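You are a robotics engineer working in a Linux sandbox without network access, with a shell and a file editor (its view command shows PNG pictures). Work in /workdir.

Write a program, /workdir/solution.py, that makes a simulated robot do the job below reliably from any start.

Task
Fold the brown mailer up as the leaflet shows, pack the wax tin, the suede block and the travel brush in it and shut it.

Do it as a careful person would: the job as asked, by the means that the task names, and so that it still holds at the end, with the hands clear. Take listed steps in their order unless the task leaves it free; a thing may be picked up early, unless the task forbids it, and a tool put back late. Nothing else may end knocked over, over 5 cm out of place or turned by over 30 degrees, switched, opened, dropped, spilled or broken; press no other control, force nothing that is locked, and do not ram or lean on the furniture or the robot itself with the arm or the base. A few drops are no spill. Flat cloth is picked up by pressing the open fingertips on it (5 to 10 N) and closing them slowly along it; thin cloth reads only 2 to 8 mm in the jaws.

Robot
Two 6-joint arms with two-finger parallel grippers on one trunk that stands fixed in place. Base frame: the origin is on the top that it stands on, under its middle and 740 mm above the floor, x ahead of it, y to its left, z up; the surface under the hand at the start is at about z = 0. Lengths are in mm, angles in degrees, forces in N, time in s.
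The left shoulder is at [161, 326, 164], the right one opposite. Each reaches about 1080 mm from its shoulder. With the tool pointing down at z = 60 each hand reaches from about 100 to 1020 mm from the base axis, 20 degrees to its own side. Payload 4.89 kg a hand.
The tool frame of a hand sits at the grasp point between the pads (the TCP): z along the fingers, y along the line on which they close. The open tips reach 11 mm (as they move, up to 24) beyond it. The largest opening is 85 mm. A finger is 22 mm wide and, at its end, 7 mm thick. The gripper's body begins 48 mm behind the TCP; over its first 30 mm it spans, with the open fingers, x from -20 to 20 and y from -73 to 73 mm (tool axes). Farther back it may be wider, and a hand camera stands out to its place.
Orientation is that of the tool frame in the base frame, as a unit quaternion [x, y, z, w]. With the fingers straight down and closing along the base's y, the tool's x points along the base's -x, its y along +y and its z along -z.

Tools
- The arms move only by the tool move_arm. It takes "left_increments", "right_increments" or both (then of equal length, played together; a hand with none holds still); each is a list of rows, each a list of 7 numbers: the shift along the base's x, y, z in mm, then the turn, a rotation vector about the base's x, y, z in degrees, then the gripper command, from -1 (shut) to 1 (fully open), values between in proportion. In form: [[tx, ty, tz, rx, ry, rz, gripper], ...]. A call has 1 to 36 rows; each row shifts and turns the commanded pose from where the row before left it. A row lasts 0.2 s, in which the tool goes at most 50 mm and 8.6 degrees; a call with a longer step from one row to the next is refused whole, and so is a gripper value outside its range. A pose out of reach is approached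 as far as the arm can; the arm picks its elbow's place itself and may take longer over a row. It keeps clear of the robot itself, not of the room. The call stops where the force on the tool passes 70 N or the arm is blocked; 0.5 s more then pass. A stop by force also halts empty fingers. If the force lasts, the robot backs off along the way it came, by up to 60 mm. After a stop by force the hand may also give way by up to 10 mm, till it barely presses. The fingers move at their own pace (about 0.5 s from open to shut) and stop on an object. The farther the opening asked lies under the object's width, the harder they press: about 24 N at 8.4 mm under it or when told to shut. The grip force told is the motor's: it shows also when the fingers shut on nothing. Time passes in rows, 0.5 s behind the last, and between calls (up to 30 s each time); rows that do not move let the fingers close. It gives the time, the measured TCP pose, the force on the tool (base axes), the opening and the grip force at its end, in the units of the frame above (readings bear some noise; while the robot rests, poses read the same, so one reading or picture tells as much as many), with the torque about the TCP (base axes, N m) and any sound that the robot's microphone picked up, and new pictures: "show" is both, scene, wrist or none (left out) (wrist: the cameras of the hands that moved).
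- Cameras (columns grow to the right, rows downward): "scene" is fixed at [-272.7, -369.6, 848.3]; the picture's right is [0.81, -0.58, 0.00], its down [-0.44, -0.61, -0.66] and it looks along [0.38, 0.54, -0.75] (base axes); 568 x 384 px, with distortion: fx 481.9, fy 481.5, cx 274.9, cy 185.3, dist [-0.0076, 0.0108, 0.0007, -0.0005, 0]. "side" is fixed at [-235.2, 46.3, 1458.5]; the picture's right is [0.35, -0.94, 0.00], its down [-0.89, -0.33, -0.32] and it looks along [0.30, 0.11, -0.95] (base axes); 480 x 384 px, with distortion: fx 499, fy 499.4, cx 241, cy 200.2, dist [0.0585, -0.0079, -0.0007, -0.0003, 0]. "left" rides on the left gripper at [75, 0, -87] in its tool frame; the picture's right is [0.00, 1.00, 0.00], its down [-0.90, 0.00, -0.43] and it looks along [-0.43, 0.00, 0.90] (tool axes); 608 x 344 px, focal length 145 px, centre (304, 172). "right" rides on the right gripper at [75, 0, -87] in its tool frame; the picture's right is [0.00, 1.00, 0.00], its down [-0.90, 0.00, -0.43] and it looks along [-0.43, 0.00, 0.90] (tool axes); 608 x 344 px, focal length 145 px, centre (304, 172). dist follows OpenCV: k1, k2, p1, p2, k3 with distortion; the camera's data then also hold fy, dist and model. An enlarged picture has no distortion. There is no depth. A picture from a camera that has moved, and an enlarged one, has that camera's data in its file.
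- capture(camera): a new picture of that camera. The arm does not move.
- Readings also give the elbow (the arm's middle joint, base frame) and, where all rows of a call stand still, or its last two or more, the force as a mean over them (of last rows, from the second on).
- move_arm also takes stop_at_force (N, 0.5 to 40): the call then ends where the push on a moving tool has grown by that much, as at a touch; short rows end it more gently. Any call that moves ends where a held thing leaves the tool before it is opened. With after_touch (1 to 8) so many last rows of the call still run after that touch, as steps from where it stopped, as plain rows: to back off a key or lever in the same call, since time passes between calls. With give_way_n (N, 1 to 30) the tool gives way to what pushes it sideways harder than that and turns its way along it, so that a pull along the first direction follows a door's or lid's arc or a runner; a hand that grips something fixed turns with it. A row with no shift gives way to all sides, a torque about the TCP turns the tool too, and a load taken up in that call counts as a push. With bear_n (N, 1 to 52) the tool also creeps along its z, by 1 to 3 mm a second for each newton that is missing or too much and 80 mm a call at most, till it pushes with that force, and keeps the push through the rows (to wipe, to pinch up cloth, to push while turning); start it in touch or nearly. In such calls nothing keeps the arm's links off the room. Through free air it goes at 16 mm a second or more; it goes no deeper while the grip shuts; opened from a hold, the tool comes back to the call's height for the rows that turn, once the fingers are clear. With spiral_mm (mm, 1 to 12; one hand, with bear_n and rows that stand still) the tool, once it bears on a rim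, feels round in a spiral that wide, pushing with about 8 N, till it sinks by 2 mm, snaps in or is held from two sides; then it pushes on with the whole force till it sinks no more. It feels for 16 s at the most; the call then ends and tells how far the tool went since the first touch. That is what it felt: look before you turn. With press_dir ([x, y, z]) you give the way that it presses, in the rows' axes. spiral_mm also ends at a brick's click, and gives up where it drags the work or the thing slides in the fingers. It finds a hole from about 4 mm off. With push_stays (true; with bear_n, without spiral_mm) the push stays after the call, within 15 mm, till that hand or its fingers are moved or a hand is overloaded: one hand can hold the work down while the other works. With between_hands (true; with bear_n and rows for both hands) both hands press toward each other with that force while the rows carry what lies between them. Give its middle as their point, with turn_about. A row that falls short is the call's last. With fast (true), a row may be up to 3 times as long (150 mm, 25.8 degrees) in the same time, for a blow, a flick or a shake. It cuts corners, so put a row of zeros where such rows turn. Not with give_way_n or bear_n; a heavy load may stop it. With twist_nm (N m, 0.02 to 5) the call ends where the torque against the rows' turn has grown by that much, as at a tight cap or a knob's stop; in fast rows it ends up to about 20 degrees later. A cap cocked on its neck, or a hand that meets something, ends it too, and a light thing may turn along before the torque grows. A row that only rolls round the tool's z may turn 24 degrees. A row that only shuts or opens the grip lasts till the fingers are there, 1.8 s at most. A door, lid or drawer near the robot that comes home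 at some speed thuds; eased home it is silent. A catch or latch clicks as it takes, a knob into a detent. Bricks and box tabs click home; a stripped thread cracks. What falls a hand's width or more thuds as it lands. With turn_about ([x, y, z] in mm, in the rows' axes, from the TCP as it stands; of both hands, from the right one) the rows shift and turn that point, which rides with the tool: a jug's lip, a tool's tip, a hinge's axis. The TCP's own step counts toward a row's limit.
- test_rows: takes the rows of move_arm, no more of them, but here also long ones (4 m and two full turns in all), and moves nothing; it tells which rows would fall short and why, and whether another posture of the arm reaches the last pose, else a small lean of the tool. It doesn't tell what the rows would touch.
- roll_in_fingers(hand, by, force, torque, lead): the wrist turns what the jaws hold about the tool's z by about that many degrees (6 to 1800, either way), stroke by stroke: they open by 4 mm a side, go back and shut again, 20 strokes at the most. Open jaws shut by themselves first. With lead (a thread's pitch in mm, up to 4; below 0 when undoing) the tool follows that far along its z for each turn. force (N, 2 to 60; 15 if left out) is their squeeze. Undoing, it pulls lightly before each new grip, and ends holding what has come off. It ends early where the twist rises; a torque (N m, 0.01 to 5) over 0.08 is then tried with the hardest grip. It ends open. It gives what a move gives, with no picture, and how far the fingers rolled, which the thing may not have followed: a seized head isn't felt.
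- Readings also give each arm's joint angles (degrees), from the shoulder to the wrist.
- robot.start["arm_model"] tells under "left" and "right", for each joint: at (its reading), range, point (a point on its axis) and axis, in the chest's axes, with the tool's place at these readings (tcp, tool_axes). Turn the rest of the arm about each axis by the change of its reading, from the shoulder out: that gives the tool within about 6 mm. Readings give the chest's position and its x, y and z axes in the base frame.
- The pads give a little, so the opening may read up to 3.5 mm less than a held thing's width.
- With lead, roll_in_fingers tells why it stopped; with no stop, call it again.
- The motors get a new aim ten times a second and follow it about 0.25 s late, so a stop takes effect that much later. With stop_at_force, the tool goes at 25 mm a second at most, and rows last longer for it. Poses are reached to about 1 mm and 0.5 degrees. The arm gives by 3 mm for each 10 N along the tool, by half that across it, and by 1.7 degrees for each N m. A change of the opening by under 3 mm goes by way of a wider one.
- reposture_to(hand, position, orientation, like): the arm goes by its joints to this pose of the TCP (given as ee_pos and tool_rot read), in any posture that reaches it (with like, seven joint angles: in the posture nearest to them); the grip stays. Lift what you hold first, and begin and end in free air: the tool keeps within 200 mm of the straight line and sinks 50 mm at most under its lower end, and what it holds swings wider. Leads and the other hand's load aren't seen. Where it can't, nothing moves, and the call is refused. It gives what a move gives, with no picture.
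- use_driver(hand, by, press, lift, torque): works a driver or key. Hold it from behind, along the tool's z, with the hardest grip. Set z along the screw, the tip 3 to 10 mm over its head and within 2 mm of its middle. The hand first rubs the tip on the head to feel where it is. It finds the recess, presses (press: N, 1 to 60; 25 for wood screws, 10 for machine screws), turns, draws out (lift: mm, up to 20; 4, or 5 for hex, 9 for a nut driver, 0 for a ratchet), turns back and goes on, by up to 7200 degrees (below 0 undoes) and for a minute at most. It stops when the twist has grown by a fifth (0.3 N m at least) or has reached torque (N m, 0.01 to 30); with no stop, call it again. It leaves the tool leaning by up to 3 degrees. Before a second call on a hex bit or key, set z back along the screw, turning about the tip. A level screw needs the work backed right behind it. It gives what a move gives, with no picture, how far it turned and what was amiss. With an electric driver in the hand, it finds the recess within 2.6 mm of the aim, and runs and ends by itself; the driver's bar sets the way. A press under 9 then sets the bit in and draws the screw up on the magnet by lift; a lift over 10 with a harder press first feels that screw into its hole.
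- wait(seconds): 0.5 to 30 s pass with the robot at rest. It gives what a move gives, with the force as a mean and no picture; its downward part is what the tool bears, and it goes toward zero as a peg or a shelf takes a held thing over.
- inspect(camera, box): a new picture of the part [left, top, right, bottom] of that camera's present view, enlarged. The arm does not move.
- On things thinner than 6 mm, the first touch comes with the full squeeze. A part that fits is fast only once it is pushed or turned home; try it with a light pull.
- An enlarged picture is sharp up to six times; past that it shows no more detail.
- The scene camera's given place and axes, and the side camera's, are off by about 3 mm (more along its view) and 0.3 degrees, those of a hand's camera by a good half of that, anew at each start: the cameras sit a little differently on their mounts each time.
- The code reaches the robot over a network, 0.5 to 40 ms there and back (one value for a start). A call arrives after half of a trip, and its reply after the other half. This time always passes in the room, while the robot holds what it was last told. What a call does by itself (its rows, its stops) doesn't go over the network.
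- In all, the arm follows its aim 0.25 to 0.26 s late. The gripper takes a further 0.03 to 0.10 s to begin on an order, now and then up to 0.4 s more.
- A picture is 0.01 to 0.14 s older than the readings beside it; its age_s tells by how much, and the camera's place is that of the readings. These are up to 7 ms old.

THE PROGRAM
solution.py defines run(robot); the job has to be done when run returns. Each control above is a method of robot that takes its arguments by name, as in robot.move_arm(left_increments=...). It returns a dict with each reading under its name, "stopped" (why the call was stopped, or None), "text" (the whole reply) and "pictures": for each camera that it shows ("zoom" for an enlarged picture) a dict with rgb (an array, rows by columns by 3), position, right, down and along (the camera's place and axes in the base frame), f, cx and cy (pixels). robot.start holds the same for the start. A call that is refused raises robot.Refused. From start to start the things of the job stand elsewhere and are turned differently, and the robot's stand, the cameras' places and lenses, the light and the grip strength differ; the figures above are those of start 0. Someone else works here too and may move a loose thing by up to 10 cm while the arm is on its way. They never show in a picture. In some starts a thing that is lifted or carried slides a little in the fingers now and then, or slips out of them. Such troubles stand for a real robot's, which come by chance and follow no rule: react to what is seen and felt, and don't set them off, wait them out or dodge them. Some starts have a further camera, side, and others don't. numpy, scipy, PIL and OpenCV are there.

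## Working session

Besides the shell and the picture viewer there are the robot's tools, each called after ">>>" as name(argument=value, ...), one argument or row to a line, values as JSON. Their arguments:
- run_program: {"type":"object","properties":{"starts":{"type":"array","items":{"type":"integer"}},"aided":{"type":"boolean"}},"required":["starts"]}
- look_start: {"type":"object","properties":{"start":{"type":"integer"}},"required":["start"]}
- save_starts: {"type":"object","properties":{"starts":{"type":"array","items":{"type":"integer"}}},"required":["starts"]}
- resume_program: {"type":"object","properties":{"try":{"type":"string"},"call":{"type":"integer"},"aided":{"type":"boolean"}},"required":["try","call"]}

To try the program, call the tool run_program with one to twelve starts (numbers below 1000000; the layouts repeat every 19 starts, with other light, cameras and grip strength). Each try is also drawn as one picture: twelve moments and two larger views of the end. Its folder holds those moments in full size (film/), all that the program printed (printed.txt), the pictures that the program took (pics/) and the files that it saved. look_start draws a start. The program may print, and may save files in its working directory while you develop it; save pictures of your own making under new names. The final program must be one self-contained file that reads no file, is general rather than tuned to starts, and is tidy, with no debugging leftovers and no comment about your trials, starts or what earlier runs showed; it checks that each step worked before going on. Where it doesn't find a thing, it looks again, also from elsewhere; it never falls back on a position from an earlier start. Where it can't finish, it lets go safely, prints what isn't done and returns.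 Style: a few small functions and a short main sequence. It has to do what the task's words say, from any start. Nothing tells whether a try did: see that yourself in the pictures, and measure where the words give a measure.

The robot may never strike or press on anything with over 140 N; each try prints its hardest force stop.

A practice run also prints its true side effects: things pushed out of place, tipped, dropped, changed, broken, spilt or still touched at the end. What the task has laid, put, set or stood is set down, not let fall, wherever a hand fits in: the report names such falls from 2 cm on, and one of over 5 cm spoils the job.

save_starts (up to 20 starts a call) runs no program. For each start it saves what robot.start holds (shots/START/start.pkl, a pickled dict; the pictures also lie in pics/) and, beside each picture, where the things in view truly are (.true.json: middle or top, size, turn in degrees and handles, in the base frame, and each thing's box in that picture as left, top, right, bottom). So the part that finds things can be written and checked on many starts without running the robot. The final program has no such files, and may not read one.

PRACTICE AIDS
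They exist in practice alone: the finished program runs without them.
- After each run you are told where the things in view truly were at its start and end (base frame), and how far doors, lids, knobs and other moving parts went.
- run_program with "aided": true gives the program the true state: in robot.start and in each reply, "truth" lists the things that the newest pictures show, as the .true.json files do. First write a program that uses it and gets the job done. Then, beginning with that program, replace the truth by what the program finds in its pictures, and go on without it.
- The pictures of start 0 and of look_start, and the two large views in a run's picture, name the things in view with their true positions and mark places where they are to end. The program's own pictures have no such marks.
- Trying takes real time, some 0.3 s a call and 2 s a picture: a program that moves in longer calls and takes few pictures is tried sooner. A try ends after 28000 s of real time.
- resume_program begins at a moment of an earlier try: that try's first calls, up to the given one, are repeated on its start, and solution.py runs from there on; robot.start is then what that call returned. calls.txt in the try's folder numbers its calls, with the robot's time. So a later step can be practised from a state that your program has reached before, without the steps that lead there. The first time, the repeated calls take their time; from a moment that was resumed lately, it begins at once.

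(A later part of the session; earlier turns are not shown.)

>>> run_program(
  starts=[8,9,36,16,18,2,14,5],
  aided=true,
)

```text
start 8: the program ran to its end; ended at 604 s after 301 calls; force stops 0; side effects: none; picture: runs/036_start8/film.png
truly, at the start (base frame, mm): brown mailer middle [98.0, -184.0, 1.0], turned -65.0 degrees; wax tin middle [194.0, -340.0, 11.0], turned -7.0 degrees; brown mailer inside top [101.0, -182.0, 2.0], turned -65.0 degrees; suede block middle [241.0, 96.0, 8.0], turned 160.0 degrees; travel brush middle [357.0, -335.0, 11.0], turned 175.0 degrees; mailer leaflet middle [521.0, 217.0, 133.0], turned -77.0 degrees; brown mailer tuck flap middle [310.0, -87.0, 1.0], turned to -0.0 degrees (shut 90.0, open 0.0); brown mailer lid middle [241.0, -118.0, 1.0], turned to -0.0 degrees (shut 90.0, open 0.0); brown mailer right lid wing middle [284.0, -209.0, 1.0], turned to 0.0 degrees (shut 90.0, open 0.0); brown mailer left lid wing middle [200.0, -26.0, 1.0], turned to 0.0 degrees (shut 90.0, open 0.0); brown mailer back wall middle [170.0, -151.0, 1.0], turned to 0.0 degrees (shut 90.0, open 0.0); brown mailer right back ear middle [212.0, -246.0, 1.0], turned to 0.0 degrees (shut 90.0, open 0.0); brown mailer left back ear middle [125.0, -56.0, 1.0], turned to 0.0 degrees (shut 90.0, open 0.0); brown mailer right inner wall middle [174.0, -350.0, 1.0], turned to 0.0 degrees (shut 90.0, open 0.0)
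truly, at the end (base frame, mm): brown mailer middle [235.0, -31.0, 1.0], turned -85.0 degrees; wax tin middle [220.0, -69.0, 11.0], turned 135.0 degrees; suede block middle [266.0, -46.0, 10.0], turned 95.0 degrees; travel brush middle [235.0, -5.0, 13.0], turned -172.0 degrees; brown mailer right wall top middle [242.0, -114.0, 63.0], turned to 83.5 degrees (shut 90.0, open 0.0); brown mailer left wall top middle [228.0, 53.0, 63.0], turned to 85.3 degrees (shut 90.0, open 0.0); brown mailer left back ear middle [256.0, 55.0, 30.0], turned to 89.4 degrees (shut 90.0, open 0.0); brown mailer right lid wing middle [243.0, -107.0, 38.0], turned to 92.7 degrees (shut 90.0, open 0.0); brown mailer left lid wing middle [231.0, 45.0, 38.0], turned to 93.1 degrees (shut 90.0, open 0.0); brown mailer right outer wall middle [242.0, -116.0, 32.0], turned to 89.6 degrees (shut 90.0, open 0.0); brown mailer left outer wall middle [228.0, 55.0, 32.0], turned to 89.6 degrees (shut 90.0, open 0.0); brown mailer right inner wall middle [241.0, -111.0, 33.0], turned to 95.8 degrees (shut 90.0, open 0.0); brown mailer left inner wall middle [229.0, 50.0, 33.0], turned to 94.0 degrees (shut 90.0, open 0.0); brown mailer left front ear middle [200.0, 50.0, 31.0], turned to 89.4 degrees (shut 90.0, open 0.0); brown mailer lid middle [237.0, -31.0, 61.0], turned to 92.8 degrees (shut 90.0, open 0.0); brown mailer back wall middle [284.0, -27.0, 32.0], turned to 89.4 degrees (shut 90.0, open 0.0)
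truly, parts that move: brown mailer tuck flap turns from 90 (shut) to 0 (open) degrees: -0 at the start, -0 to 111.4 on the way, 86.6 at the end; brown mailer lid turns from 90 (shut) to 0 (open) degrees: -0 at the start, -75.6 to 93.7 on the way, 92.8 at the end; brown mailer right lid wing turns from 90 (shut) to 0 (open) degrees: 0 at the start, 0 to 172 on the way, 92.7 at the end; brown mailer left lid wing turns from 90 (shut) to 0 (open) degrees: 0 at the start, 0 to 172 on the way, 93.1 at the end; brown mailer back wall turns from 90 (shut) to 0 (open) degrees: 0 at the start, -0.1 to 149.3 on the way, 89.4 at the end; brown mailer right back ear turns from 90 (shut) to 0 (open) degrees: 0 at the start, -27.7 to 147.1 on the way, 89.4 at the end; brown mailer left back ear turns from 90 (shut) to 0 (open) degrees: 0 at the start, -27.7 to 146.9 on the way, 89.4 at the end; brown mailer right inner wall turns from 90 (shut) to 0 (open) degrees: 0 at the start, -0.1 to 126.2 on the way, 95.8 at the end
The mailer is folded, packed and shut.

start 9: the program ran to its end; ended at 402 s after 196 calls; force stops 0; side effects: none; picture: runs/036_start9/film.png
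truly, at the start (base frame, mm): brown mailer middle [154.0, -21.0, 1.0], turned -60.0 degrees; wax tin middle [171.0, -174.0, 11.0], turned 70.0 degrees; brown mailer inside top [157.0, -19.0, 2.0], turned -60.0 degrees; suede block middle [160.0, 335.0, 8.0], turned -14.0 degrees; travel brush middle [172.0, -293.0, 11.0], turned 63.0 degrees; brown mailer tuck flap middle [355.0, 97.0, 1.0], turned to -0.0 degrees (shut 90.0, open 0.0); brown mailer right lid wing middle [341.0, -27.0, 1.0], turned to 0.0 degrees (shut 90.0, open 0.0); brown mailer right inner wall middle [247.0, -179.0, 1.0], turned to 0.0 degrees (shut 90.0, open 0.0); mailer leaflet middle [487.0, 422.0, 133.0], turned -104.0 degrees; brown mailer lid middle [290.0, 59.0, 1.0], turned to -0.0 degrees (shut 90.0, open 0.0); brown mailer right wall top middle [230.0, -150.0, 1.0], turned to 0.0 degrees (shut 90.0, open 0.0); brown mailer right back ear middle [274.0, -72.0, 1.0], turned to 0.0 degrees (shut 90.0, open 0.0); brown mailer right outer wall middle [213.0, -122.0, 1.0], turned to -0.0 degrees (shut 90.0, open 0.0)
truly, at the end (base frame, mm): brown mailer middle [247.0, -17.0, 1.0], turned -85.0 degrees; wax tin middle [340.0, -282.0, 9.0], turned -110.0 degrees; brown mailer inside top [251.0, -17.0, 2.0], turned -85.0 degrees; suede block middle [160.0, 335.0, 8.0], turned -14.0 degrees; travel brush middle [439.0, -240.0, 11.0], turned -90.0 degrees; brown mailer right lid wing middle [375.0, -108.0, 65.0], turned to 1.2 degrees (shut 90.0, open 0.0); brown mailer left lid wing middle [360.0, 93.0, 64.0], turned to 0.2 degrees (shut 90.0, open 0.0); brown mailer tuck flap middle [385.0, -6.0, 137.0], turned to 5.1 degrees (shut 90.0, open 0.0); brown mailer right back ear middle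 [332.0, -115.0, 9.0], turned to -0.3 degrees (shut 90.0, open 0.0); brown mailer right front ear middle [226.0, -101.0, 31.0], turned to 93.2 degrees (shut 90.0, open 0.0); brown mailer lid middle [368.0, -7.0, 64.0], turned to 58.5 degrees (shut 90.0, open 0.0); brown mailer left back ear middle [316.0, 93.0, 9.0], turned to -0.3 degrees (shut 90.0, open 0.0); brown mailer right wall top middle [259.0, -167.0, 1.0], turned to 0.1 degrees (shut 90.0, open 0.0); brown mailer right inner wall middle [262.0, -199.0, 1.0], turned to 0.1 degrees (shut 90.0, open 0.0); brown mailer right outer wall middle [257.0, -134.0, 1.0], turned to 0.1 degrees (shut 90.0, open 0.0); brown mailer left front ear middle [213.0, 64.0, 31.0], turned to 90.2 degrees (shut 90.0, open 0.0)
truly, parts that move: brown mailer tuck flap turns from 90 (shut) to 0 (open) degrees: -0 at the start, -48.3 to 58.2 on the way, 5.1 at the end; brown mailer right lid wing turns from 90 (shut) to 0 (open) degrees: 0 at the start, 0 to 1.4 on the way, 1.2 at the end; brown mailer right inner wall turns from 90 (shut) to 0 (open) degrees: 0 at the start, 0 to 0.2 on the way, 0.1 at the end; brown mailer lid turns from 90 (shut) to 0 (open) degrees: -0 at the start, -0 to 104 on the way, 58.5 at the end; brown mailer right wall top turns from 90 (shut) to 0 (open) degrees: 0 at the start, -0.1 to 0.2 on the way, 0.1 at the end; brown mailer right back ear turns from 90 (shut) to 0 (open) degrees: 0 at the start, -0.6 to 0.4 on the way, -0.3 at the end; brown mailer right outer wall turns from 90 (shut) to 0 (open) degrees: -0 at the start, -0.1 to 0.4 on the way, 0.1 at the end; brown mailer left lid wing turns from 90 (shut) to 0 (open) degrees: 0 at the start, 0 to 0.3 on the way, 0.2 at the end
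Not finished: the back crease stands at 55 instead of 82 degrees

start 36: the program ran to its end; ended at 564 s after 282 calls; force stops 1, the hardest at 70 N; side effects: none; picture: runs/036_start36/film.png
truly, at the start (base frame, mm): brown mailer middle [170.0, -51.0, 1.0], turned -98.0 degrees; wax tin middle [170.0, -331.0, 9.0], turned -122.0 degrees; brown mailer inside top [174.0, -51.0, 2.0], turned -98.0 degrees; suede block middle [19.0, 195.0, 8.0], turned 42.0 degrees; travel brush middle [317.0, -308.0, 11.0], turned 89.0 degrees; brown mailer tuck flap middle [401.0, -85.0, 1.0], turned to -0.0 degrees (shut 90.0, open 0.0); brown mailer lid middle [326.0, -74.0, 1.0], turned to -0.0 degrees (shut 90.0, open 0.0); brown mailer left lid wing middle [342.0, 25.0, 1.0], turned to 0.0 degrees (shut 90.0, open 0.0); brown mailer back wall middle [249.0, -63.0, 1.0], turned to -0.0 degrees (shut 90.0, open 0.0); brown mailer right lid wing middle [312.0, -173.0, 1.0], turned to 0.0 degrees (shut 90.0, open 0.0); brown mailer left back ear middle [262.0, 41.0, 1.0], turned to 0.0 degrees (shut 90.0, open 0.0); brown mailer right back ear middle [232.0, -166.0, 1.0], turned to 0.0 degrees (shut 90.0, open 0.0); brown mailer left outer wall middle [187.0, 65.0, 1.0], turned to -0.0 degrees (shut 90.0, open 0.0); brown mailer left wall top middle [192.0, 98.0, 1.0], turned to -0.0 degrees (shut 90.0, open 0.0); brown mailer right outer wall middle [153.0, -167.0, 1.0], turned to -0.0 degrees (shut 90.0, open 0.0); brown mailer left inner wall middle [197.0, 130.0, 1.0], turned to -0.0 degrees (shut 90.0, open 0.0)
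truly, at the end (base frame, mm): brown mailer middle [245.0, -7.0, 1.0], turned -89.0 degrees; brown mailer inside top [249.0, -7.0, 2.0], turned -89.0 degrees; suede block middle [277.0, -22.0, 10.0], turned -89.0 degrees; travel brush middle [241.0, 21.0, 13.0], turned 2.0 degrees; brown mailer right wall top middle [246.0, -91.0, 63.0], turned to 85.8 degrees (shut 90.0, open 0.0); brown mailer left wall top middle [243.0, 76.0, 63.0], turned to 85.5 degrees (shut 90.0, open 0.0); brown mailer right back ear middle [274.0, -91.0, 31.0], turned to 89.4 degrees (shut 90.0, open 0.0); brown mailer left back ear middle [271.0, 77.0, 31.0], turned to 89.4 degrees (shut 90.0, open 0.0); brown mailer right lid wing middle [248.0, -84.0, 39.0], turned to 93.2 degrees (shut 90.0, open 0.0); brown mailer left lid wing middle [246.0, 69.0, 39.0], turned to 93.0 degrees (shut 90.0, open 0.0); brown mailer right outer wall middle [246.0, -93.0, 32.0], turned to 89.6 degrees (shut 90.0, open 0.0); brown mailer right inner wall middle [246.0, -88.0, 33.0], turned to 93.5 degrees (shut 90.0, open 0.0); brown mailer left outer wall middle [243.0, 79.0, 32.0], turned to 89.6 degrees (shut 90.0, open 0.0); brown mailer left inner wall middle [243.0, 73.0, 33.0], turned to 93.9 degrees (shut 90.0, open 0.0); brown mailer right front ear middle [218.0, -92.0, 31.0], turned to 89.4 degrees (shut 90.0, open 0.0); brown mailer left front ear middle [215.0, 76.0, 31.0], turned to 89.4 degrees (shut 90.0, open 0.0)
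truly, parts that move: brown mailer tuck flap turns from 90 (shut) to 0 (open) degrees: -0 at the start, -0 to 109.1 on the way, 86.7 at the end; brown mailer lid turns from 90 (shut) to 0 (open) degrees: -0 at the start, -78.8 to 92.9 on the way, 92.7 at the end; brown mailer left lid wing turns from 90 (shut) to 0 (open) degrees: 0 at the start, 0 to 172 on the way, 93 at the end; brown mailer back wall turns from 90 (shut) to 0 (open) degrees: -0 at the start, -0.1 to 152.7 on the way, 89.1 at the end; brown mailer right lid wing turns from 90 (shut) to 0 (open) degrees: 0 at the start, 0 to 172 on the way, 93.2 at the end; brown mailer left back ear turns from 90 (shut) to 0 (open) degrees: 0 at the start, -38.9 to 145.5 on the way, 89.4 at the end; brown mailer right back ear turns from 90 (shut) to 0 (open) degrees: 0 at the start, -38.9 to 151.3 on the way, 89.4 at the end; brown mailer left outer wall turns from 90 (shut) to 0 (open) degrees: -0 at the start, -0 to 90.4 on the way, 89.6 at the end
The mailer is folded, packed and shut.

start 16: the program ran to its end; ended at 219 s after 108 calls; force stops 0; side effects: none; picture: runs/036_start16/film.png
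truly, at the start (base frame, mm): brown mailer middle [39.0, -176.0, 1.0], turned 107.0 degrees; wax tin middle [5.0, 141.0, 9.0], turned 75.0 degrees; brown mailer inside top [35.0, -177.0, 2.0], turned 107.0 degrees; suede block middle [179.0, -364.0, 8.0], turned -18.0 degrees; travel brush middle [118.0, 247.0, 11.0], turned -10.0 degrees
truly, at the end (base frame, mm): brown mailer middle [39.0, -176.0, 1.0], turned 107.0 degrees; wax tin middle [195.0, 324.0, 9.0], turned -150.0 degrees; brown mailer inside top [35.0, -177.0, 2.0], turned 107.0 degrees; suede block middle [219.0, -419.0, 8.0], turned -23.0 degrees; travel brush middle [227.0, 507.0, 11.0], turned 45.0 degrees; brown mailer left front ear middle [143.0, -254.0, 1.0], turned to -0.0 degrees (shut 90.0, open 0.0); brown mailer front wall middle [115.0, -153.0, 1.0], turned to 0.0 degrees (shut 90.0, open 0.0); brown mailer right front ear middle [84.0, -53.0, 1.0], turned to -0.0 degrees (shut 90.0, open 0.0); brown mailer left outer wall middle [72.0, -288.0, 1.0], turned to -0.0 degrees (shut 90.0, open 0.0); brown mailer left wall top middle [82.0, -320.0, 1.0], turned to -0.0 degrees (shut 90.0, open 0.0); brown mailer left inner wall middle [91.0, -351.0, 1.0], turned to -0.0 degrees (shut 90.0, open 0.0); brown mailer right outer wall middle [6.0, -64.0, 1.0], turned to -0.0 degrees (shut 90.0, open 0.0); brown mailer left back ear middle [-6.0, -298.0, 1.0], turned to 0.0 degrees (shut 90.0, open 0.0); brown mailer back wall middle [-37.0, -198.0, 1.0], turned to -0.0 degrees (shut 90.0, open 0.0); brown mailer right inner wall middle [-13.0, 0.0, 1.0], turned to -0.0 degrees (shut 90.0, open 0.0)
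truly, parts that move: brown mailer front wall turns from 90 (shut) to 0 (open) degrees: 0 at the start, 0 to 0 on the way, 0 at the end; brown mailer left front ear turns from 90 (shut) to 0 (open) degrees: -0 at the start, -0 to -0 on the way, -0 at the end; brown mailer right front ear turns from 90 (shut) to 0 (open) degrees: -0 at the start, -0 to -0 on the way, -0 at the end; brown mailer left outer wall turns from 90 (shut) to 0 (open) degrees: -0 at the start, -0 to -0 on the way, -0 at the end; brown mailer left wall top turns from 90 (shut) to 0 (open) degrees: -0 at the start, -0 to -0 on the way, -0 at the end; brown mailer left inner wall turns from 90 (shut) to 0 (open) degrees: -0 at the start, -0 to -0 on the way, -0 at the end; brown mailer right outer wall turns from 90 (shut) to 0 (open) degrees: -0 at the start, -0 to -0 on the way, -0 at the end; brown mailer right inner wall turns from 90 (shut) to 0 (open) degrees: -0 at the start, -0 to -0 on the way, -0 at the end
Not finished: the front crease stands at -8 instead of 88 degrees

start 18: the program ran to its end; ended at 672 s after 353 calls; force stops 2, the hardest at 70 N; side effects: none; picture: runs/036_start18/film.png
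truly, at the start (base frame, mm): brown mailer middle [163.0, 87.0, 1.0], turned -98.0 degrees; wax tin middle [214.0, -307.0, 9.0], turned 135.0 degrees; brown mailer inside top [167.0, 87.0, 2.0], turned -98.0 degrees; suede block middle [220.0, 367.0, 8.0], turned -56.0 degrees; travel brush middle [356.0, -197.0, 11.0], turned -60.0 degrees; mailer leaflet middle [459.0, 447.0, 133.0], turned -94.0 degrees; brown mailer left lid wing middle [334.0, 165.0, 1.0], turned to 0.0 degrees (shut 90.0, open 0.0); brown mailer tuck flap middle [394.0, 55.0, 1.0], turned to -0.0 degrees (shut 90.0, open 0.0); brown mailer right lid wing middle [306.0, -34.0, 1.0], turned to 0.0 degrees (shut 90.0, open 0.0); brown mailer left back ear middle [255.0, 180.0, 1.0], turned to 0.0 degrees (shut 90.0, open 0.0); brown mailer lid middle [320.0, 65.0, 1.0], turned to -0.0 degrees (shut 90.0, open 0.0); brown mailer left inner wall middle [189.0, 268.0, 1.0], turned to -0.0 degrees (shut 90.0, open 0.0); brown mailer left wall top middle [184.0, 236.0, 1.0], turned to -0.0 degrees (shut 90.0, open 0.0); brown mailer left outer wall middle [179.0, 203.0, 1.0], turned to -0.0 degrees (shut 90.0, open 0.0); brown mailer right back ear middle [226.0, -27.0, 1.0], turned to 0.0 degrees (shut 90.0, open 0.0); brown mailer back wall middle [242.0, 76.0, 1.0], turned to -0.0 degrees (shut 90.0, open 0.0)
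truly, at the end (base frame, mm): brown mailer middle [247.0, -15.0, 1.0], turned -86.0 degrees; wax tin middle [228.0, -47.0, 11.0], turned -34.0 degrees; brown mailer inside top [251.0, -15.0, 2.0], turned -86.0 degrees; suede block middle [279.0, -26.0, 10.0], turned 95.0 degrees; travel brush middle [252.0, 16.0, 13.0], turned 6.0 degrees; brown mailer left wall top middle [242.0, 69.0, 63.0], turned to 84.0 degrees (shut 90.0, open 0.0); brown mailer right wall top middle [253.0, -99.0, 63.0], turned to 82.3 degrees (shut 90.0, open 0.0); brown mailer left lid wing middle [239.0, 61.0, 47.0], turned to 93.0 degrees (shut 90.0, open 0.0); brown mailer right lid wing middle [249.0, -92.0, 47.0], turned to 92.5 degrees (shut 90.0, open 0.0); brown mailer left back ear middle [269.0, 70.0, 30.0], turned to 89.4 degrees (shut 90.0, open 0.0); brown mailer right back ear middle [279.0, -97.0, 30.0], turned to 89.4 degrees (shut 90.0, open 0.0); brown mailer left outer wall middle [242.0, 71.0, 32.0], turned to 89.6 degrees (shut 90.0, open 0.0); brown mailer left inner wall middle [242.0, 66.0, 33.0], turned to 95.3 degrees (shut 90.0, open 0.0); brown mailer right outer wall middle [253.0, -101.0, 32.0], turned to 89.6 degrees (shut 90.0, open 0.0); brown mailer right inner wall middle [252.0, -96.0, 33.0], turned to 96.9 degrees (shut 90.0, open 0.0); brown mailer left front ear middle [214.0, 67.0, 31.0], turned to 89.4 degrees (shut 90.0, open 0.0)
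truly, parts that move: brown mailer left lid wing turns from 90 (shut) to 0 (open) degrees: 0 at the start, 0 to 172 on the way, 93 at the end; brown mailer tuck flap turns from 90 (shut) to 0 (open) degrees: -0 at the start, -0 to 108.3 on the way, 97.2 at the end; brown mailer right lid wing turns from 90 (shut) to 0 (open) degrees: 0 at the start, 0 to 172 on the way, 92.5 at the end; brown mailer left back ear turns from 90 (shut) to 0 (open) degrees: 0 at the start, -20.6 to 148.5 on the way, 89.4 at the end; brown mailer lid turns from 90 (shut) to 0 (open) degrees: -0 at the start, -71.6 to 81.2 on the way, 80.9 at the end; brown mailer left inner wall turns from 90 (shut) to 0 (open) degrees: -0 at the start, -0 to 126.1 on the way, 95.3 at the end; brown mailer left wall top turns from 90 (shut) to 0 (open) degrees: -0 at the start, -0 to 88.1 on the way, 84 at the end; brown mailer left outer wall turns from 90 (shut) to 0 (open) degrees: -0 at the start, -0 to 90.4 on the way, 89.6 at the end
The mailer is folded, packed and shut.

start 2: the program ran to its end; ended at 619 s after 309 calls; force stops 0; side effects: none; picture: runs/036_start2/film.png
truly, at the start (base frame, mm): brown mailer middle [178.0, -49.0, 1.0], turned -85.0 degrees; wax tin middle [40.0, -263.0, 9.0], turned -80.0 degrees; brown mailer inside top [182.0, -48.0, 2.0], turned -85.0 degrees; suede block middle [199.0, 252.0, 8.0], turned -19.0 degrees; travel brush middle [308.0, -275.0, 11.0], turned 135.0 degrees; brown mailer tuck flap middle [410.0, -28.0, 1.0], turned to -0.0 degrees (shut 90.0, open 0.0); brown mailer left lid wing middle [327.0, 65.0, 1.0], turned to 0.0 degrees (shut 90.0, open 0.0); brown mailer lid middle [336.0, -35.0, 1.0], turned to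 -0.0 degrees (shut 90.0, open 0.0); brown mailer right lid wing middle [345.0, -135.0, 1.0], turned to 0.0 degrees (shut 90.0, open 0.0)
truly, at the end (base frame, mm): brown mailer middle [244.0, -20.0, 1.0], turned -89.0 degrees; wax tin middle [225.0, -51.0, 11.0], turned 50.0 degrees; brown mailer inside top [248.0, -20.0, 2.0], turned -89.0 degrees; suede block middle [274.0, -38.0, 10.0], turned 91.0 degrees; travel brush middle [246.0, 9.0, 13.0], turned -180.0 degrees; brown mailer left wall top middle [243.0, 63.0, 63.0], turned to 84.8 degrees (shut 90.0, open 0.0); brown mailer right wall top middle [245.0, -104.0, 63.0], turned to 82.1 degrees (shut 90.0, open 0.0); brown mailer left back ear middle [271.0, 63.0, 31.0], turned to 89.4 degrees (shut 90.0, open 0.0); brown mailer left lid wing middle [245.0, 56.0, 40.0], turned to 92.6 degrees (shut 90.0, open 0.0); brown mailer right back ear middle [273.0, -104.0, 31.0], turned to 89.4 degrees (shut 90.0, open 0.0); brown mailer right lid wing middle [247.0, -97.0, 40.0], turned to 92.8 degrees (shut 90.0, open 0.0); brown mailer left outer wall middle [243.0, 66.0, 32.0], turned to 89.6 degrees (shut 90.0, open 0.0); brown mailer left inner wall middle [243.0, 60.0, 33.0], turned to 94.5 degrees (shut 90.0, open 0.0); brown mailer right outer wall middle [245.0, -107.0, 32.0], turned to 89.6 degrees (shut 90.0, open 0.0); brown mailer right inner wall middle [245.0, -101.0, 33.0], turned to 97.2 degrees (shut 90.0, open 0.0); brown mailer left front ear middle [214.0, 63.0, 31.0], turned to 89.4 degrees (shut 90.0, open 0.0)
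truly, parts that move: brown mailer tuck flap turns from 90 (shut) to 0 (open) degrees: -0 at the start, -0 to 107.6 on the way, 87.3 at the end; brown mailer left lid wing turns from 90 (shut) to 0 (open) degrees: 0 at the start, 0 to 172 on the way, 92.6 at the end; brown mailer lid turns from 90 (shut) to 0 (open) degrees: -0 at the start, -74.3 to 92 on the way, 92 at the end; brown mailer right lid wing turns from 90 (shut) to 0 (open) degrees: 0 at the start, 0 to 172 on the way, 92.8 at the end; brown mailer right back ear turns from 90 (shut) to 0 (open) degrees: 0 at the start, -26.7 to 146.3 on the way, 89.4 at the end; brown mailer left back ear turns from 90 (shut) to 0 (open) degrees: 0 at the start, -26.7 to 145.2 on the way, 89.4 at the end; brown mailer right outer wall turns from 90 (shut) to 0 (open) degrees: -0 at the start, -0 to 90.4 on the way, 89.6 at the end; brown mailer right wall top turns from 90 (shut) to 0 (open) degrees: -0 at the start, -0 to 88.2 on the way, 82.1 at the end
The mailer is folded, packed and shut.

start 14: the program ran to its end; ended at 728 s after 353 calls; force stops 0; side effects: none; picture: runs/036_start14/film.png
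truly, at the start (base frame, mm): brown mailer middle [154.0, -6.0, 1.0], turned 109.0 degrees; wax tin middle [117.0, 281.0, 9.0], turned -142.0 degrees; brown mailer inside top [150.0, -7.0, 2.0], turned 109.0 degrees; suede block middle [189.0, -296.0, 8.0], turned 42.0 degrees; travel brush middle [212.0, 389.0, 11.0], turned 12.0 degrees; brown mailer left front ear middle [261.0, -80.0, 1.0], turned to -0.0 degrees (shut 90.0, open 0.0); brown mailer front wall middle [229.0, 19.0, 1.0], turned to 0.0 degrees (shut 90.0, open 0.0); brown mailer left outer wall middle [191.0, -117.0, 1.0], turned to -0.0 degrees (shut 90.0, open 0.0); brown mailer right front ear middle [195.0, 118.0, 1.0], turned to -0.0 degrees (shut 90.0, open 0.0); brown mailer left wall top middle [202.0, -148.0, 1.0], turned to -0.0 degrees (shut 90.0, open 0.0); brown mailer left inner wall middle [212.0, -179.0, 1.0], turned to -0.0 degrees (shut 90.0, open 0.0)
truly, at the end (base frame, mm): brown mailer middle [247.0, -8.0, 1.0], turned -90.0 degrees; wax tin middle [232.0, -41.0, 11.0], turned -74.0 degrees; brown mailer inside top [251.0, -8.0, 2.0], turned -90.0 degrees; suede block middle [276.0, -22.0, 10.0], turned 90.0 degrees; travel brush middle [254.0, 23.0, 13.0], turned -180.0 degrees; brown mailer left wall top middle [247.0, 76.0, 63.0], turned to 86.2 degrees (shut 90.0, open 0.0); brown mailer right wall top middle [246.0, -91.0, 63.0], turned to 83.0 degrees (shut 90.0, open 0.0); brown mailer left back ear middle [275.0, 76.0, 31.0], turned to 89.4 degrees (shut 90.0, open 0.0); brown mailer right back ear middle [274.0, -91.0, 31.0], turned to 89.4 degrees (shut 90.0, open 0.0); brown mailer left lid wing middle [250.0, 69.0, 39.0], turned to 92.5 degrees (shut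 90.0, open 0.0); brown mailer right lid wing middle [249.0, -84.0, 39.0], turned to 93.6 degrees (shut 90.0, open 0.0); brown mailer left outer wall middle [247.0, 79.0, 32.0], turned to 89.6 degrees (shut 90.0, open 0.0); brown mailer right outer wall middle [246.0, -94.0, 32.0], turned to 89.6 degrees (shut 90.0, open 0.0); brown mailer left inner wall middle [247.0, 73.0, 33.0], turned to 93.1 degrees (shut 90.0, open 0.0); brown mailer right inner wall middle [246.0, -88.0, 33.0], turned to 96.3 degrees (shut 90.0, open 0.0); brown mailer left front ear middle [219.0, 76.0, 31.0], turned to 89.4 degrees (shut 90.0, open 0.0)
truly, parts that move: brown mailer left front ear turns from 90 (shut) to 0 (open) degrees: -0 at the start, -27.7 to 92.9 on the way, 89.4 at the end; brown mailer front wall turns from 90 (shut) to 0 (open) degrees: 0 at the start, 0 to 149.3 on the way, 87.8 at the end; brown mailer left outer wall turns from 90 (shut) to 0 (open) degrees: -0 at the start, -0 to 90.4 on the way, 89.6 at the end; brown mailer right front ear turns from 90 (shut) to 0 (open) degrees: -0 at the start, -27.7 to 95 on the way, 89.4 at the end; brown mailer left wall top turns from 90 (shut) to 0 (open) degrees: -0 at the start, -0 to 88.7 on the way, 86.2 at the end; brown mailer left inner wall turns from 90 (shut) to 0 (open) degrees: -0 at the start, -0.1 to 125.6 on the way, 93.1 at the end; brown mailer left back ear turns from 90 (shut) to 0 (open) degrees: 0 at the start, -27.7 to 148.6 on the way, 89.4 at the end; brown mailer right outer wall turns from 90 (shut) to 0 (open) degrees: -0 at the start, -0 to 90.4 on the way, 89.6 at the end
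The mailer is folded, packed and shut.

start 5: the program ran to its end; ended at 641 s after 339 calls; force stops 0; side effects: none; picture: runs/036_start5/film.png
truly, at the start (base frame, mm): brown mailer middle [108.0, 169.0, 1.0], turned -99.0 degrees; wax tin middle [139.0, -119.0, 9.0], turned 87.0 degrees; brown mailer inside top [112.0, 168.0, 2.0], turned -99.0 degrees; suede block middle [280.0, 325.0, 8.0], turned 92.0 degrees; travel brush middle [302.0, -36.0, 11.0], turned -74.0 degrees; mailer leaflet middle [477.0, 597.0, 133.0], turned -73.0 degrees; brown mailer tuck flap middle [338.0, 131.0, 1.0], turned to -0.0 degrees (shut 90.0, open 0.0); brown mailer right lid wing middle [248.0, 44.0, 1.0], turned to 0.0 degrees (shut 90.0, open 0.0); brown mailer lid middle [264.0, 143.0, 1.0], turned to -0.0 degrees (shut 90.0, open 0.0); brown mailer left lid wing middle [281.0, 242.0, 1.0], turned to 0.0 degrees (shut 90.0, open 0.0); brown mailer right back ear middle [168.0, 53.0, 1.0], turned to 0.0 degrees (shut 90.0, open 0.0); brown mailer back wall middle [187.0, 156.0, 1.0], turned to -0.0 degrees (shut 90.0, open 0.0); brown mailer left back ear middle [202.0, 259.0, 1.0], turned to 0.0 degrees (shut 90.0, open 0.0); brown mailer left inner wall middle [138.0, 349.0, 1.0], turned to -0.0 degrees (shut 90.0, open 0.0); brown mailer left wall top middle [132.0, 317.0, 1.0], turned to -0.0 degrees (shut 90.0, open 0.0)
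truly, at the end (base frame, mm): brown mailer middle [251.0, -9.0, 1.0], turned -88.0 degrees; wax tin middle [236.0, -41.0, 11.0], turned -7.0 degrees; brown mailer inside top [255.0, -9.0, 2.0], turned -88.0 degrees; suede block middle [285.0, -22.0, 10.0], turned 93.0 degrees; travel brush middle [253.0, 21.0, 13.0], turned 2.0 degrees; brown mailer left wall top middle [249.0, 75.0, 63.0], turned to 84.6 degrees (shut 90.0, open 0.0); brown mailer right wall top middle [254.0, -93.0, 63.0], turned to 83.4 degrees (shut 90.0, open 0.0); brown mailer left back ear middle [277.0, 76.0, 31.0], turned to 89.4 degrees (shut 90.0, open 0.0); brown mailer right back ear middle [282.0, -92.0, 31.0], turned to 89.4 degrees (shut 90.0, open 0.0); brown mailer left lid wing middle [252.0, 67.0, 38.0], turned to 93.3 degrees (shut 90.0, open 0.0); brown mailer right lid wing middle [257.0, -85.0, 38.0], turned to 92.7 degrees (shut 90.0, open 0.0); brown mailer left outer wall middle [249.0, 77.0, 32.0], turned to 89.6 degrees (shut 90.0, open 0.0); brown mailer left inner wall middle [249.0, 72.0, 33.0], turned to 94.7 degrees (shut 90.0, open 0.0); brown mailer right outer wall middle [254.0, -95.0, 32.0], turned to 89.6 degrees (shut 90.0, open 0.0); brown mailer right inner wall middle [254.0, -90.0, 33.0], turned to 95.9 degrees (shut 90.0, open 0.0); brown mailer right front ear middle [226.0, -93.0, 31.0], turned to 89.4 degrees (shut 90.0, open 0.0)
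truly, parts that move: brown mailer tuck flap turns from 90 (shut) to 0 (open) degrees: -0 at the start, -0 to 107.2 on the way, 85.9 at the end; brown mailer right lid wing turns from 90 (shut) to 0 (open) degrees: 0 at the start, 0 to 172 on the way, 92.7 at the end; brown mailer lid turns from 90 (shut) to 0 (open) degrees: -0 at the start, -75.1 to 93.4 on the way, 93.4 at the end; brown mailer left lid wing turns from 90 (shut) to 0 (open) degrees: 0 at the start, 0 to 172 on the way, 93.3 at the end; brown mailer right back ear turns from 90 (shut) to 0 (open) degrees: 0 at the start, -24.4 to 148.7 on the way, 89.4 at the end; brown mailer back wall turns from 90 (shut) to 0 (open) degrees: -0 at the start, -0.1 to 148.1 on the way, 88.8 at the end; brown mailer left back ear turns from 90 (shut) to 0 (open) degrees: 0 at the start, -24.4 to 146.4 on the way, 89.4 at the end; brown mailer left inner wall turns from 90 (shut) to 0 (open) degrees: -0 at the start, -0.8 to 124.9 on the way, 94.7 at the end
The mailer is folded, packed and shut.
```

```bash
cd /workdir; cat lg.sh sm.py; python3 sm.py '036*' | cut -c1-700
```

```text
#!/bin/bash
# lg.sh RUN [grep pattern] [width]
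cat /workdir/runs/$1*/log.txt | sed -E 's/ ~hardest press.*//; s/:[0-9]+</</; s/ [0-9.]+s / /; s/ \(the readings.*//; s/; the commanded pose.*//; s/: the force on the tool changed by as much as was asked/ touch/; s/STOP stopped in/STOP/' | grep -E "${2:-^[0-9]+ [A-Z]|STOP|~}" | cut -c1-${3:-170}
import sys,re,glob
# compact summary: sequence of steps with counts, troubles
for a in sys.argv[1:]:
  for d in sorted(glob.glob('/workdir/runs/'+a)):
    out=[];last=None
    for l in open(d+'/log.txt'):
        l=re.sub(r':\d+<','<',l)
        t=l.split()[0]
        if ' SEE fold<' in l or ' SEE fold_side' in l:
            b=re.findall(r'(\w+)=(-?\d+)(?:\((-?\d+)\))?',l); out.append(f"{t}:"+','.join(f"{k}{v}"+(f"({w})" if w and abs(int(v)-int(w))>4 else '') for k,v,w in b[:2 if b[0][0] in('front','Rfe','Lfe','back') else 1]))
        elif ' FAILED' in l: out.append(f"{t}:FAIL[{l.split('FAILED')[1].strip()[:90]}]")
        elif 'left the tool' in l: out.append(f'{t}:SLIP')
        elif 'catch_edge' in l and last!='c': out.append('c')
        elif 'press_tabs' in l and last!='t': out.append('TABS')
        elif ' SEARCH' in l and 'survey' not in l: out.append(f'{t}:SEARCH')
        elif 'CRASH' in l: out.append('CRASH')
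        last='c' if 'catch_edge' in l or (last=='c' and 'bear<' in l) else 't' if 'press_tabs' in l else None
    print(d.split('/')[-1],' '.join(out))
036_start14 c c 203:back82,lid-37 229:front79(88),Lfe-6(-12) 268:Rfe90(95),Rbe90 302:Lfe90,Lbe90 322:front86,back82 c 362:Rw85 c 402:Lw86 616:back85,lid-8 640:back84,lid-6 658:back87,lid38 678:tuck59 707:lid84 728:lid90
036_start16 46:FAIL[pick<handle out of reach] 53:FAIL[pick<handle out of reach] 56:FAIL[pick<handle out of reach] 58:FAIL[pick<handle out of reach] 61:FAIL[pick<handle out of reach] 133:FAIL[grab_flap<turn_blank out of reach] 142:FAIL[grab_flap<turn_blank out of reach] 151:FAIL[grab_flap<turn_blank out of reach] 160:FAIL[grab_flap<turn_blank out of reach] 170:FAIL[grab_flap<turn_blank out of reach] 179:FAIL[grab_flap<turn_blank out of reach] 181:FAIL[fetch_blank<fold_back_wall the blank could not be brought to the work spot] 188:back81(-0),lid-38 191:FAIL[fold_front_wall<fold out of reach] 197:front-3,back81(-0) 201:FAIL[fold_front_wall<fold out of reach] 207:front-6(0),back81(-0) 210:FAIL[f
036_start18 c 116:back80,lid-37 c 151:front89,Lfe-13 190:Rfe90,Rbe90 224:Lfe90(95),Lbe90 229:FAIL[right_walls<fold stopped in row 20 (left hand): the force on the tool passed its limit at ] 239:front89,back68 264:front88,back81 c 305:Rw49 305:Rw50 316:Rw50 340:Rw89 TABS 351:Rw90 c 389:FAIL[roll_side<fold_side stopped in row 3 (right hand): the force on the tool passed its limit ] 400:Lw89 556:back84,lid-6 580:back85,lid-4 598:back88,lid40 618:tuck62 648:lid88(81) 652:lid90(81) 672:lid90
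036_start2 c 141:back81,lid-37 c 175:front88,Lfe-12 213:Rfe90,Rbe90 247:Lfe90,Lbe90 268:front88,back82 c 309:Rw88 c 344:SLIP 348:Lw90 420:SLIP 426:SEARCH 509:back86,lid-9 532:back86,lid-8 550:back90,lid35(40) 571:tuck64 600:lid85 619:lid90
036_start36 c 122:back82,lid-41 c 156:front91,Lfe-14 193:Rfe90,Rbe90 227:Lfe90,Lbe90 248:front89,back85 c 286:Rw89 c 323:FAIL[roll_side<fold_side stopped in row 3 (right hand): the force on the tool passed its limit ] 333:Lw90 450:back86,lid-15 473:back85,lid-14 491:back87,lid40 511:tuck59 540:lid92 544:lid90 564:lid90
036_start5 c 166:back82,lid-39 c 202:front85,Lfe-11 242:Rfe90,Rbe90 277:Lfe90,Lbe90 297:front89,back84 c 340:Rw90 TABS 351:Rw91 c c 395:SLIP 400:Lw94 472:SEARCH 525:back85,lid-8 548:back85,lid-7 566:back89,lid37 587:tuck68 617:lid96 621:lid88 641:lid86
036_start8 c 163:back82,lid-39 c c 206:front88,Lfe-13 246:Rfe90(95),Rbe90 280:Lfe90,Lbe90 300:front89,back82 c 342:Rw97 c c 390:Lw90 492:back85,lid-10 516:back84,lid-8 534:back87,lid38 555:tuck65 584:lid85 604:lid90
036_start9 c 157:back79(16),lid-50(58) c 192:front88,back81(16) 231:back44(10),lid-38(56) 242:lid-38(56) 282:back43(9),lid-38(56) 293:lid-38(56) 318:front88,back20 328:front88,back54 354:front88,back25(17) 364:front88,back54 389:front88,back29(17) 400:front88,back55 400:FAIL[fold<fold_tray the back crease stands at 55 instead of 82 degrees]
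```

```bash
cd /workdir; ./lg.sh 036_start16 '.' 200 | sed -n '1,200p' | grep -v 'route\|stand_by\|overview' | cut -c1-210 | head -90
```

```text
0 mount {-1: array([-0.7,  1. , -0.7]), 1: array([-1. , -0.7, -0.3])}
6 SEE survey<run p2 [38 -174 106] 271/498 err[ 2.   1.  -0.4]
6 SEARCH survey<run p6 wax tin [ 10. 135.   0.] sc[0.58] err[ 5. -6.  0.] z9
6 SEARCH survey<run p6 suede block [ 180. -360.  150.] sc[0.63] err[  1.   4. -12.] z8
6 SEARCH survey<run p6 travel brush [120. 240. 170.] sc[0.6] err[ 2. -7.  0.] z11
16   c8 pick<handle L[307 -57 67]
16 LOOK relocate<pick p9 wax tin [  0.5 141.    0. ] sc[0.74, 0.66] err[-4.5  0.   0. ] z9
17   c10 pick<handle L[314 -51 42] o78.3
20   c11 pick<handle L[313 -52 55] o51.8
25   c12 set_down<handle L[428 -295 87] o51.8
26   c13 lower<set_down L[428 -295 85] o51.8
30   c14 lower<set_down L[428 -295 6] e[-0.1 0.2 8.1] o51.8 STOP row 19 (left hand) touch
33   c15 set_down<handle L[427 -295 85] o59.2
33 SEE set_down<handle p16 [36 -176 107] 61/61 err[ 0.6  2.8 -0.2]
33 LOOK relocate<set_down p16 wax tin [194.6 323.7   0. ] sc[1.01, 0.93] err[-0.4 -0.3  0. ] z9
44   c19 pick<handle R[-212 -90 68]
44 LOOK relocate<pick p20 suede block [ 179. -360.  166.] sc[1.2, 1.33] err[0. 4. 4.] z8
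46   c21 pick<handle R[-211 -88 50] e[-0.3 -0.5 5.2] ~right hand out of reach, approached as far as the arm can: row 2 (row 2: the arm would meet the robot's body; short by 5.0 mm and 4.0 degrees)
46 FAILED pick<handle out of reach
47   c22 let_go<handle R[-187 -104 84]
48   c23 let_go<handle L[321 -412 279]
49   c24 let_go<handle R[-187 -106 131]
53   c25 pick<handle R[-221 -93 189] e[0.5 -0.6 120.2] ~right hand out of reach, approached as far as the arm can: row 17 (row 17: the arm would meet the robot's body; short by 39.0 mm and 0.0 degrees
53 FAILED pick<handle out of reach
54   c26 let_go<handle L[321 -412 279]
54   c27 let_go<handle R[-221 -93 189]
56   c28 pick<handle R[-222 -92 190] e[-0.5 -0.1 120.7] ~right hand out of reach, approached as far as the arm can: row 3 (row 3: the arm would meet the robot's body; short by 41.0 mm and 0.0 degrees)
56 FAILED pick<handle out of reach
56   c29 let_go<handle L[321 -412 279]
57   c30 let_go<handle R[-222 -92 190]
58   c31 pick<handle R[-221 -91 191] e[-0.1 0.8 122. ] ~right hand out of reach, approached as far as the arm can: row 3 (row 3: the arm would meet the robot's body; short by 43.0 mm and 0.0 degrees)
58 FAILED pick<handle out of reach
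59   c32 let_go<handle L[321 -412 279]
60   c33 let_go<handle R[-221 -91 191]
61   c34 pick<handle R[-221 -92 189] e[0.3 -0.3 120.3] ~right hand out of reach, approached as far as the arm can: row 3 (row 3: the arm would meet the robot's body; short by 39.0 mm and 0.0 degrees)
61 FAILED pick<handle out of reach
62   c35 let_go<handle L[321 -412 279]
63   c36 let_go<handle R[-221 -92 189]
67   c37 pick<handle R[-210 -86 71] e[0.4 1.7 3.9]
67 LOOK relocate<pick p38 suede block [ 218.5 -412.   158. ] sc[0.86, 1.15] err[-0.5  7.   1. ] z8
81   c40 pick<handle L[369 -208 191]
83   c41 pick<handle L[372 -201 68]
83 LOOK relocate<pick p42 travel brush [118. 246. 173.] sc[0.92, 1.04] err[ 0. -1.  3.] z11
84   c43 pick<handle L[380 -199 39] o54.0
88   c44 pick<handle L[383 -200 56] o28.0
96   c45 set_down<handle L[429 -298 190] o28.0 ~the left upper arm leant on something, up to 10 N
104   c46 set_down<handle L[529 -347 190] o28.0
109   c47 set_down<handle L[584 -345 85] o28.0
110   c48 lower<set_down L[582 -343 84] o28.0
113   c49 lower<set_down L[583 -345 32] e[1. -0.7 33.4] o28.0 STOP row 13 (left hand) touch
114   c50 set_down<handle L[581 -344 81] o34.9
114 SEE set_down<handle p51 [37 -176 107] 60/61 err[ 0.5  2.5 -0.3]
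114 LOOK relocate<set_down p51 travel brush [226.2 506.9  44.5] sc[0.84, 1.11] err[-0.8 -0.1 -0.5] z11
128   c53 grab_flap<turn_blank L[189 -366 250]
133   c54 grab_flap<turn_blank L[23 6 182] e[0.8 0.7 132.8] ~left hand out of reach, approached as far as the arm can: row 22 (row 22: the arm would meet the other arm; short by 13.0 mm and 0.0 degree
133 FAILED grab_flap<turn_blank out of reach
134   c55 let_go<fetch_blank L[23 5 182]
135   c56 let_go<fetch_blank R[-157 -269 285]
135 SEE fetch_blank<fold_back_wall p57 [37 -176 107] 143/192 err[ 1.   2.4 -0.3] front=0(0)
142   c59 grab_flap<turn_blank L[22 7 183] e[-0.6 1.9 133.5] ~left hand out of reach, approached as far as the arm can: row 5 (row 5: the arm would meet the other arm; short by 12.0 mm and 0.0 degrees
142 FAILED grab_flap<turn_blank out of reach
143   c60 let_go<fetch_blank L[21 7 183]
144   c61 let_go<fetch_blank R[-157 -268 285]
144 SEE fetch_blank<fold_back_wall p62 [37 -176 107] 138/191 err[ 0.9  2.5 -0.3] front=0(0)
151   c64 grab_flap<turn_blank L[23 3 181] e[1. -1.6 131.6] ~left hand out of reach, approached as far as the arm can: row 5 (row 5: the arm would meet the other arm; short by 11.0 mm and 0.0 degrees)
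151 FAILED grab_flap<turn_blank out of reach
151   c65 let_go<fetch_blank L[23 3 181]
152   c66 let_go<fetch_blank R[-158 -268 285]
152 SEE fetch_blank<fold_back_wall p67 [37 -176 107] 138/187 err[ 1.   2.5 -0.3] front=0(0)
160   c69 grab_flap<turn_blank L[22 4 183] e[-0.4 -0.6 133.7] ~left hand out of reach, approached as far as the arm can: row 5 (row 5: the arm would meet the other arm; short by 14.0 mm and 0.0 degree
160 FAILED grab_flap<turn_blank out of reach
161   c70 let_go<fetch_blank L[22 4 183]
162   c71 let_go<fetch_blank R[-157 -268 285]
162 SEE fetch_blank<fold_back_wall p72 [37 -176 107] 142/193 err[ 1.1  2.4 -0.3] front=0(0)
170   c74 grab_flap<turn_blank L[23 4 181] e[1. -0.6 131.9] ~left hand out of reach, approached as far as the arm can: row 5 (row 5: the arm would meet the other arm; short by 10.0 mm and 0.0 degrees)
170 FAILED grab_flap<turn_blank out of reach
171   c75 let_go<fetch_blank L[23 4 181]
171   c76 let_go<fetch_blank R[-158 -268 285]
171 SEE fetch_blank<fold_back_wall p77 [37 -176 107] 148/190 err[ 0.9  2.4 -0.3] front=0(0)
179   c79 grab_flap<turn_blank L[22 7 184] e[-0.3 2.2 134.5] ~left hand out of reach, approached as far as the arm can: row 5 (row 5: the arm would meet the other arm; short by 14.0 mm and 0.0 degrees
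179 FAILED grab_flap<turn_blank out of reach
180   c80 let_go<fetch_blank L[22 7 183]
181   c81 let_go<fetch_blank R[-158 -268 285]
181 SEE fetch_blank<fold_back_wall p82 [37 -176 107] 137/191 err[ 0.9  2.4 -0.3] front=0(0)
181 FAILED fetch_blank<fold_back_wall the blank could not be brought to the work spot
182   c84 let_go<fold L[22 7 183]
183   c85 let_go<fold R[-158 -268 285]
188 SEE fold<fold_tray p87 [39 -175 107] 65/114 err[ 1.  -0.3 -0.2] back=81(-0) lid=-38 tuck=40 Lbe=-12(0) Rbe=-12
191   c89 fold_front_wall<fold L[1 -26 100] e[31.1 -45.7 15.5] ~left hand out of reach, approached as far as the arm can: row 10 (row 10: the arm would meet the other arm; short by 12.0 mm and 0.0 deg
191 FAILED fold_front_wall<fold out of reach
```

```bash
cd /workdir; ./lg.sh 036_start9 '.' 190 | awk '$1>95 && $1<160'
```

```text
96   c42 catch_edge<lift_flap lF[-9 0 32] R[29 278 0] rF[1 -2 7]
98   c43 catch_edge<lift_flap lF[-9 1 32] R[29 273 0] e[-0.5 4.9 3. ] rF[1 3 7]
101   c44 catch_edge<lift_flap lF[-9 2 32] R[29 248 47] e[-0.6 4.7 2.4] rF[2 7 6]
102   c45 lift_flap<grab_flap lF[-9 1 33] R[28 280 40] e[-1.9 2.3 -2. ]
102 SEE lift_flap<grab_flap p46 [153 -21 300] 106/107 err[-0.7 -0.1 -0.4] tuck=22(25)
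109   c48 grab_flap<fetch_blank lF[-8 1 32] R[31 242 62] o34.2
112   c49 close_on<grab_flap lF[-6 0 31] R[32 219 22] rF[-1 3 0] o1.8
112   c50 grab_flap<fetch_blank L[26 127 45]
117   c51 stand_by<grab_flap L[-137 297 280] e[2.9 -0.9 0.2]
118   c52 drag<fetch_blank R[58 229 23] o1.8
119   c53 drag<fetch_blank R[82 237 23] o1.8
120   c54 drag<fetch_blank R[108 244 22] o1.8
121   c55 drag<fetch_blank R[131 248 22] o1.8
122   c56 drag<fetch_blank R[152 252 22] rF[-1 -1 4] o1.8
123   c57 drag<fetch_blank R[177 251 23] o1.8
123 SEE drag<fetch_blank p58 [240 -17 -90] 360/381 err[-0.1 -0.5 -0.3]
128   c60 fold_back_wall<fold L[1 -26 48]
128 SEE fold_back_wall<fold p61 [240 -17 -90] 320/336 err[ 0.3 -0.5 -0.2]
129   c63 press<fold_back_wall L[2 -25 10]
131   c64 press<fold_back_wall L[1 -23 4] e[0.6 0.6 10.5] lF[-3 -6 30]
132   c65 bear<press L[1 -23 4] e[0.7 0.6 13.3] lF[-2 -4 34]
137   c66 fold_back_wall<fold lF[-3 -1 34] R[31 9 187] rF[-3 0 0] o1.8
141   c67 fold_back_wall<fold lF[-1 -1 35] R[31 218 79] e[1.2 4.5 1.2] rF[-3 8 3] o3.1
148   c68 fold_back_wall<fold lF[-2 -2 35] R[32 22 147] rF[3 1 2] o1.7
152   c69 fold_back_wall<fold lF[-1 -1 35] R[31 22 147] rF[4 -1 1] o1.7
155   c70 fold_back_wall<fold lF[-2 -1 36] R[31 109 163] rF[5 0 0] o1.7
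156   c71 fold_back_wall<fold lF[-2 -2 35] R[29 110 209] o39.9
157   c72 fold_back_wall<fold L[0 -24 19]
157 SEE fold<fold_tray p73 [241 -17 -89] 224/247 err[ 0.8 -0.2  0. ] back=79(16) lid=-50(58) tuck=57(1) Lbe=-16(0) Rbe=-44(0)
159   c75 fold_front_wall<fold L[-30 20 20]
```

```bash
cd /workdir; ./lg.sh 036_start18 '.' 230 | awk '($1>220 && $1<242) || ($1>378 && $1<402)';  echo; ./lg.sh 036_start36 '.' 230 | awk '($1>312 && $1<335)'
```

```text
222   c114 hold_floor<fold_ears L[-60 -1 85]
223   c115 press<hold_floor L[-42 -1 10]
224   c116 press<hold_floor L[-42 0 4] e[-0.2 0. 7.8] lF[-3 -8 30]
224 SEE fold<fold_tray p117 [247 -17 -87] 202/209 err[0.3 0.3 0. ] Lfe=90(95) Lbe=90(90)
229   c119 right_walls<fold R[58 -57 41] e[-0.4 23.2 -48.9] STOP row 20 (left hand): the force on the tool passed its limit at 70 N
229 FAILED right_walls<fold stopped in row 20 (left hand): the force on the tool passed its limit at 70 N
230   c120 let_go<fold L[-52 2 46]
232   c121 let_go<fold R[58 -58 85]
232   c122 let_go<fold L[-53 2 129]
233   c123 let_go<fold R[57 -60 130]
239   c124 overview<fold L[-175 82 215] R[148 67 215]
239 SEE fold<fold_tray p125 [249 -17 -86] 462/475 err[-0.5 -0.1 -0.1] front=89 back=68 lid=-37(-37)
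241   c127 hold_floor<right_walls L[-173 82 215] R[150 62 215]
379   c224 roll_side<fold_side L[-229 30 6] rF[-3 -5 23]
385   c225 roll_side<fold_side L[-83 31 28] e[0.4 2.2 3.5] lF[8 -1 4] o6.3 rF[-1 -4 23]
386   c226 roll_side<fold_side L[-83 33 16] e[-0. 3.6 5.5] lF[8 -2 12] o6.3 rF[-2 -3 23]
387   c227 push_till_click<roll_side L[-83 33 14] e[-0.1 3.6 8.4] lF[7 -2 18] o6.3 rF[-1 -1 24]
388   c228 push_till_click<roll_side L[-83 32 14] e[-0. 3.4 10.9] lF[4 0 26] o6.3 rF[-1 -2 23] ~heard: click
389   c229 roll_side<fold_side L[-85 33 18] e[45.2 32.9 -111.9] o20.1 STOP row 3 (right hand): the force on the tool passed its limit at 70 N
389 FAILED roll_side<fold_side stopped in row 3 (right hand): the force on the tool passed its limit at 70 N
390   c230 let_go<fold L[-85 5 52] o20.1
391   c231 let_go<fold R[54 0 48]
393   c232 let_go<fold L[-84 6 129] o20.1
394   c233 let_go<fold R[52 2 127] e[-1.1 1.6 -3.2]
400   c234 overview<fold L[-165 83 215] e[4.2 -3. -0.4] R[150 55 214]
400 SEE fold<fold_tray p235 [254 -17 -84] 455/474 err[-0.  -0.  -0.1] Lw=89 Lr=85(86) Li=94

313   c172 bear<press R[41 0 4] e[-1.1 0.4 10.4] rF[5 -2 26]
314   c173 roll_side<fold_side L[-228 28 9] e[-0.2 0.2 3. ] rF[4 -2 26]
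320   c174 roll_side<fold_side L[-83 29 29] e[0.7 -0.4 4.7] lF[5 -5 5] o6.0 rF[4 -1 25]
321   c175 roll_side<fold_side L[-83 30 17] e[0.5 0.8 6. ] lF[-1 -1 8] o6.5 rF[3 -1 26]
322   c176 push_till_click<roll_side L[-83 29 14] e[0.4 0.4 8.4] lF[-1 -1 16] o6.5 rF[3 0 25] ~heard: click
323   c177 roll_side<fold_side L[-84 29 19] e[46.2 29.4 -111.2] o19.8 STOP row 3 (right hand): the force on the tool passed its limit at 70 N
323 FAILED roll_side<fold_side stopped in row 3 (right hand): the force on the tool passed its limit at 70 N
324   c178 let_go<fold L[-84 1 53] o19.8
325   c179 let_go<fold R[52 0 47]
326   c180 let_go<fold L[-83 1 130] o19.8
327   c181 let_go<fold R[53 0 131]
333   c182 overview<fold L[-169 87 213] R[149 73 214]
333 SEE fold<fold_tray p183 [244 -14 -87] 427/459 err[-1.  -0.5 -0.3] Lw=90(90) Lr=85(87) Li=94
```

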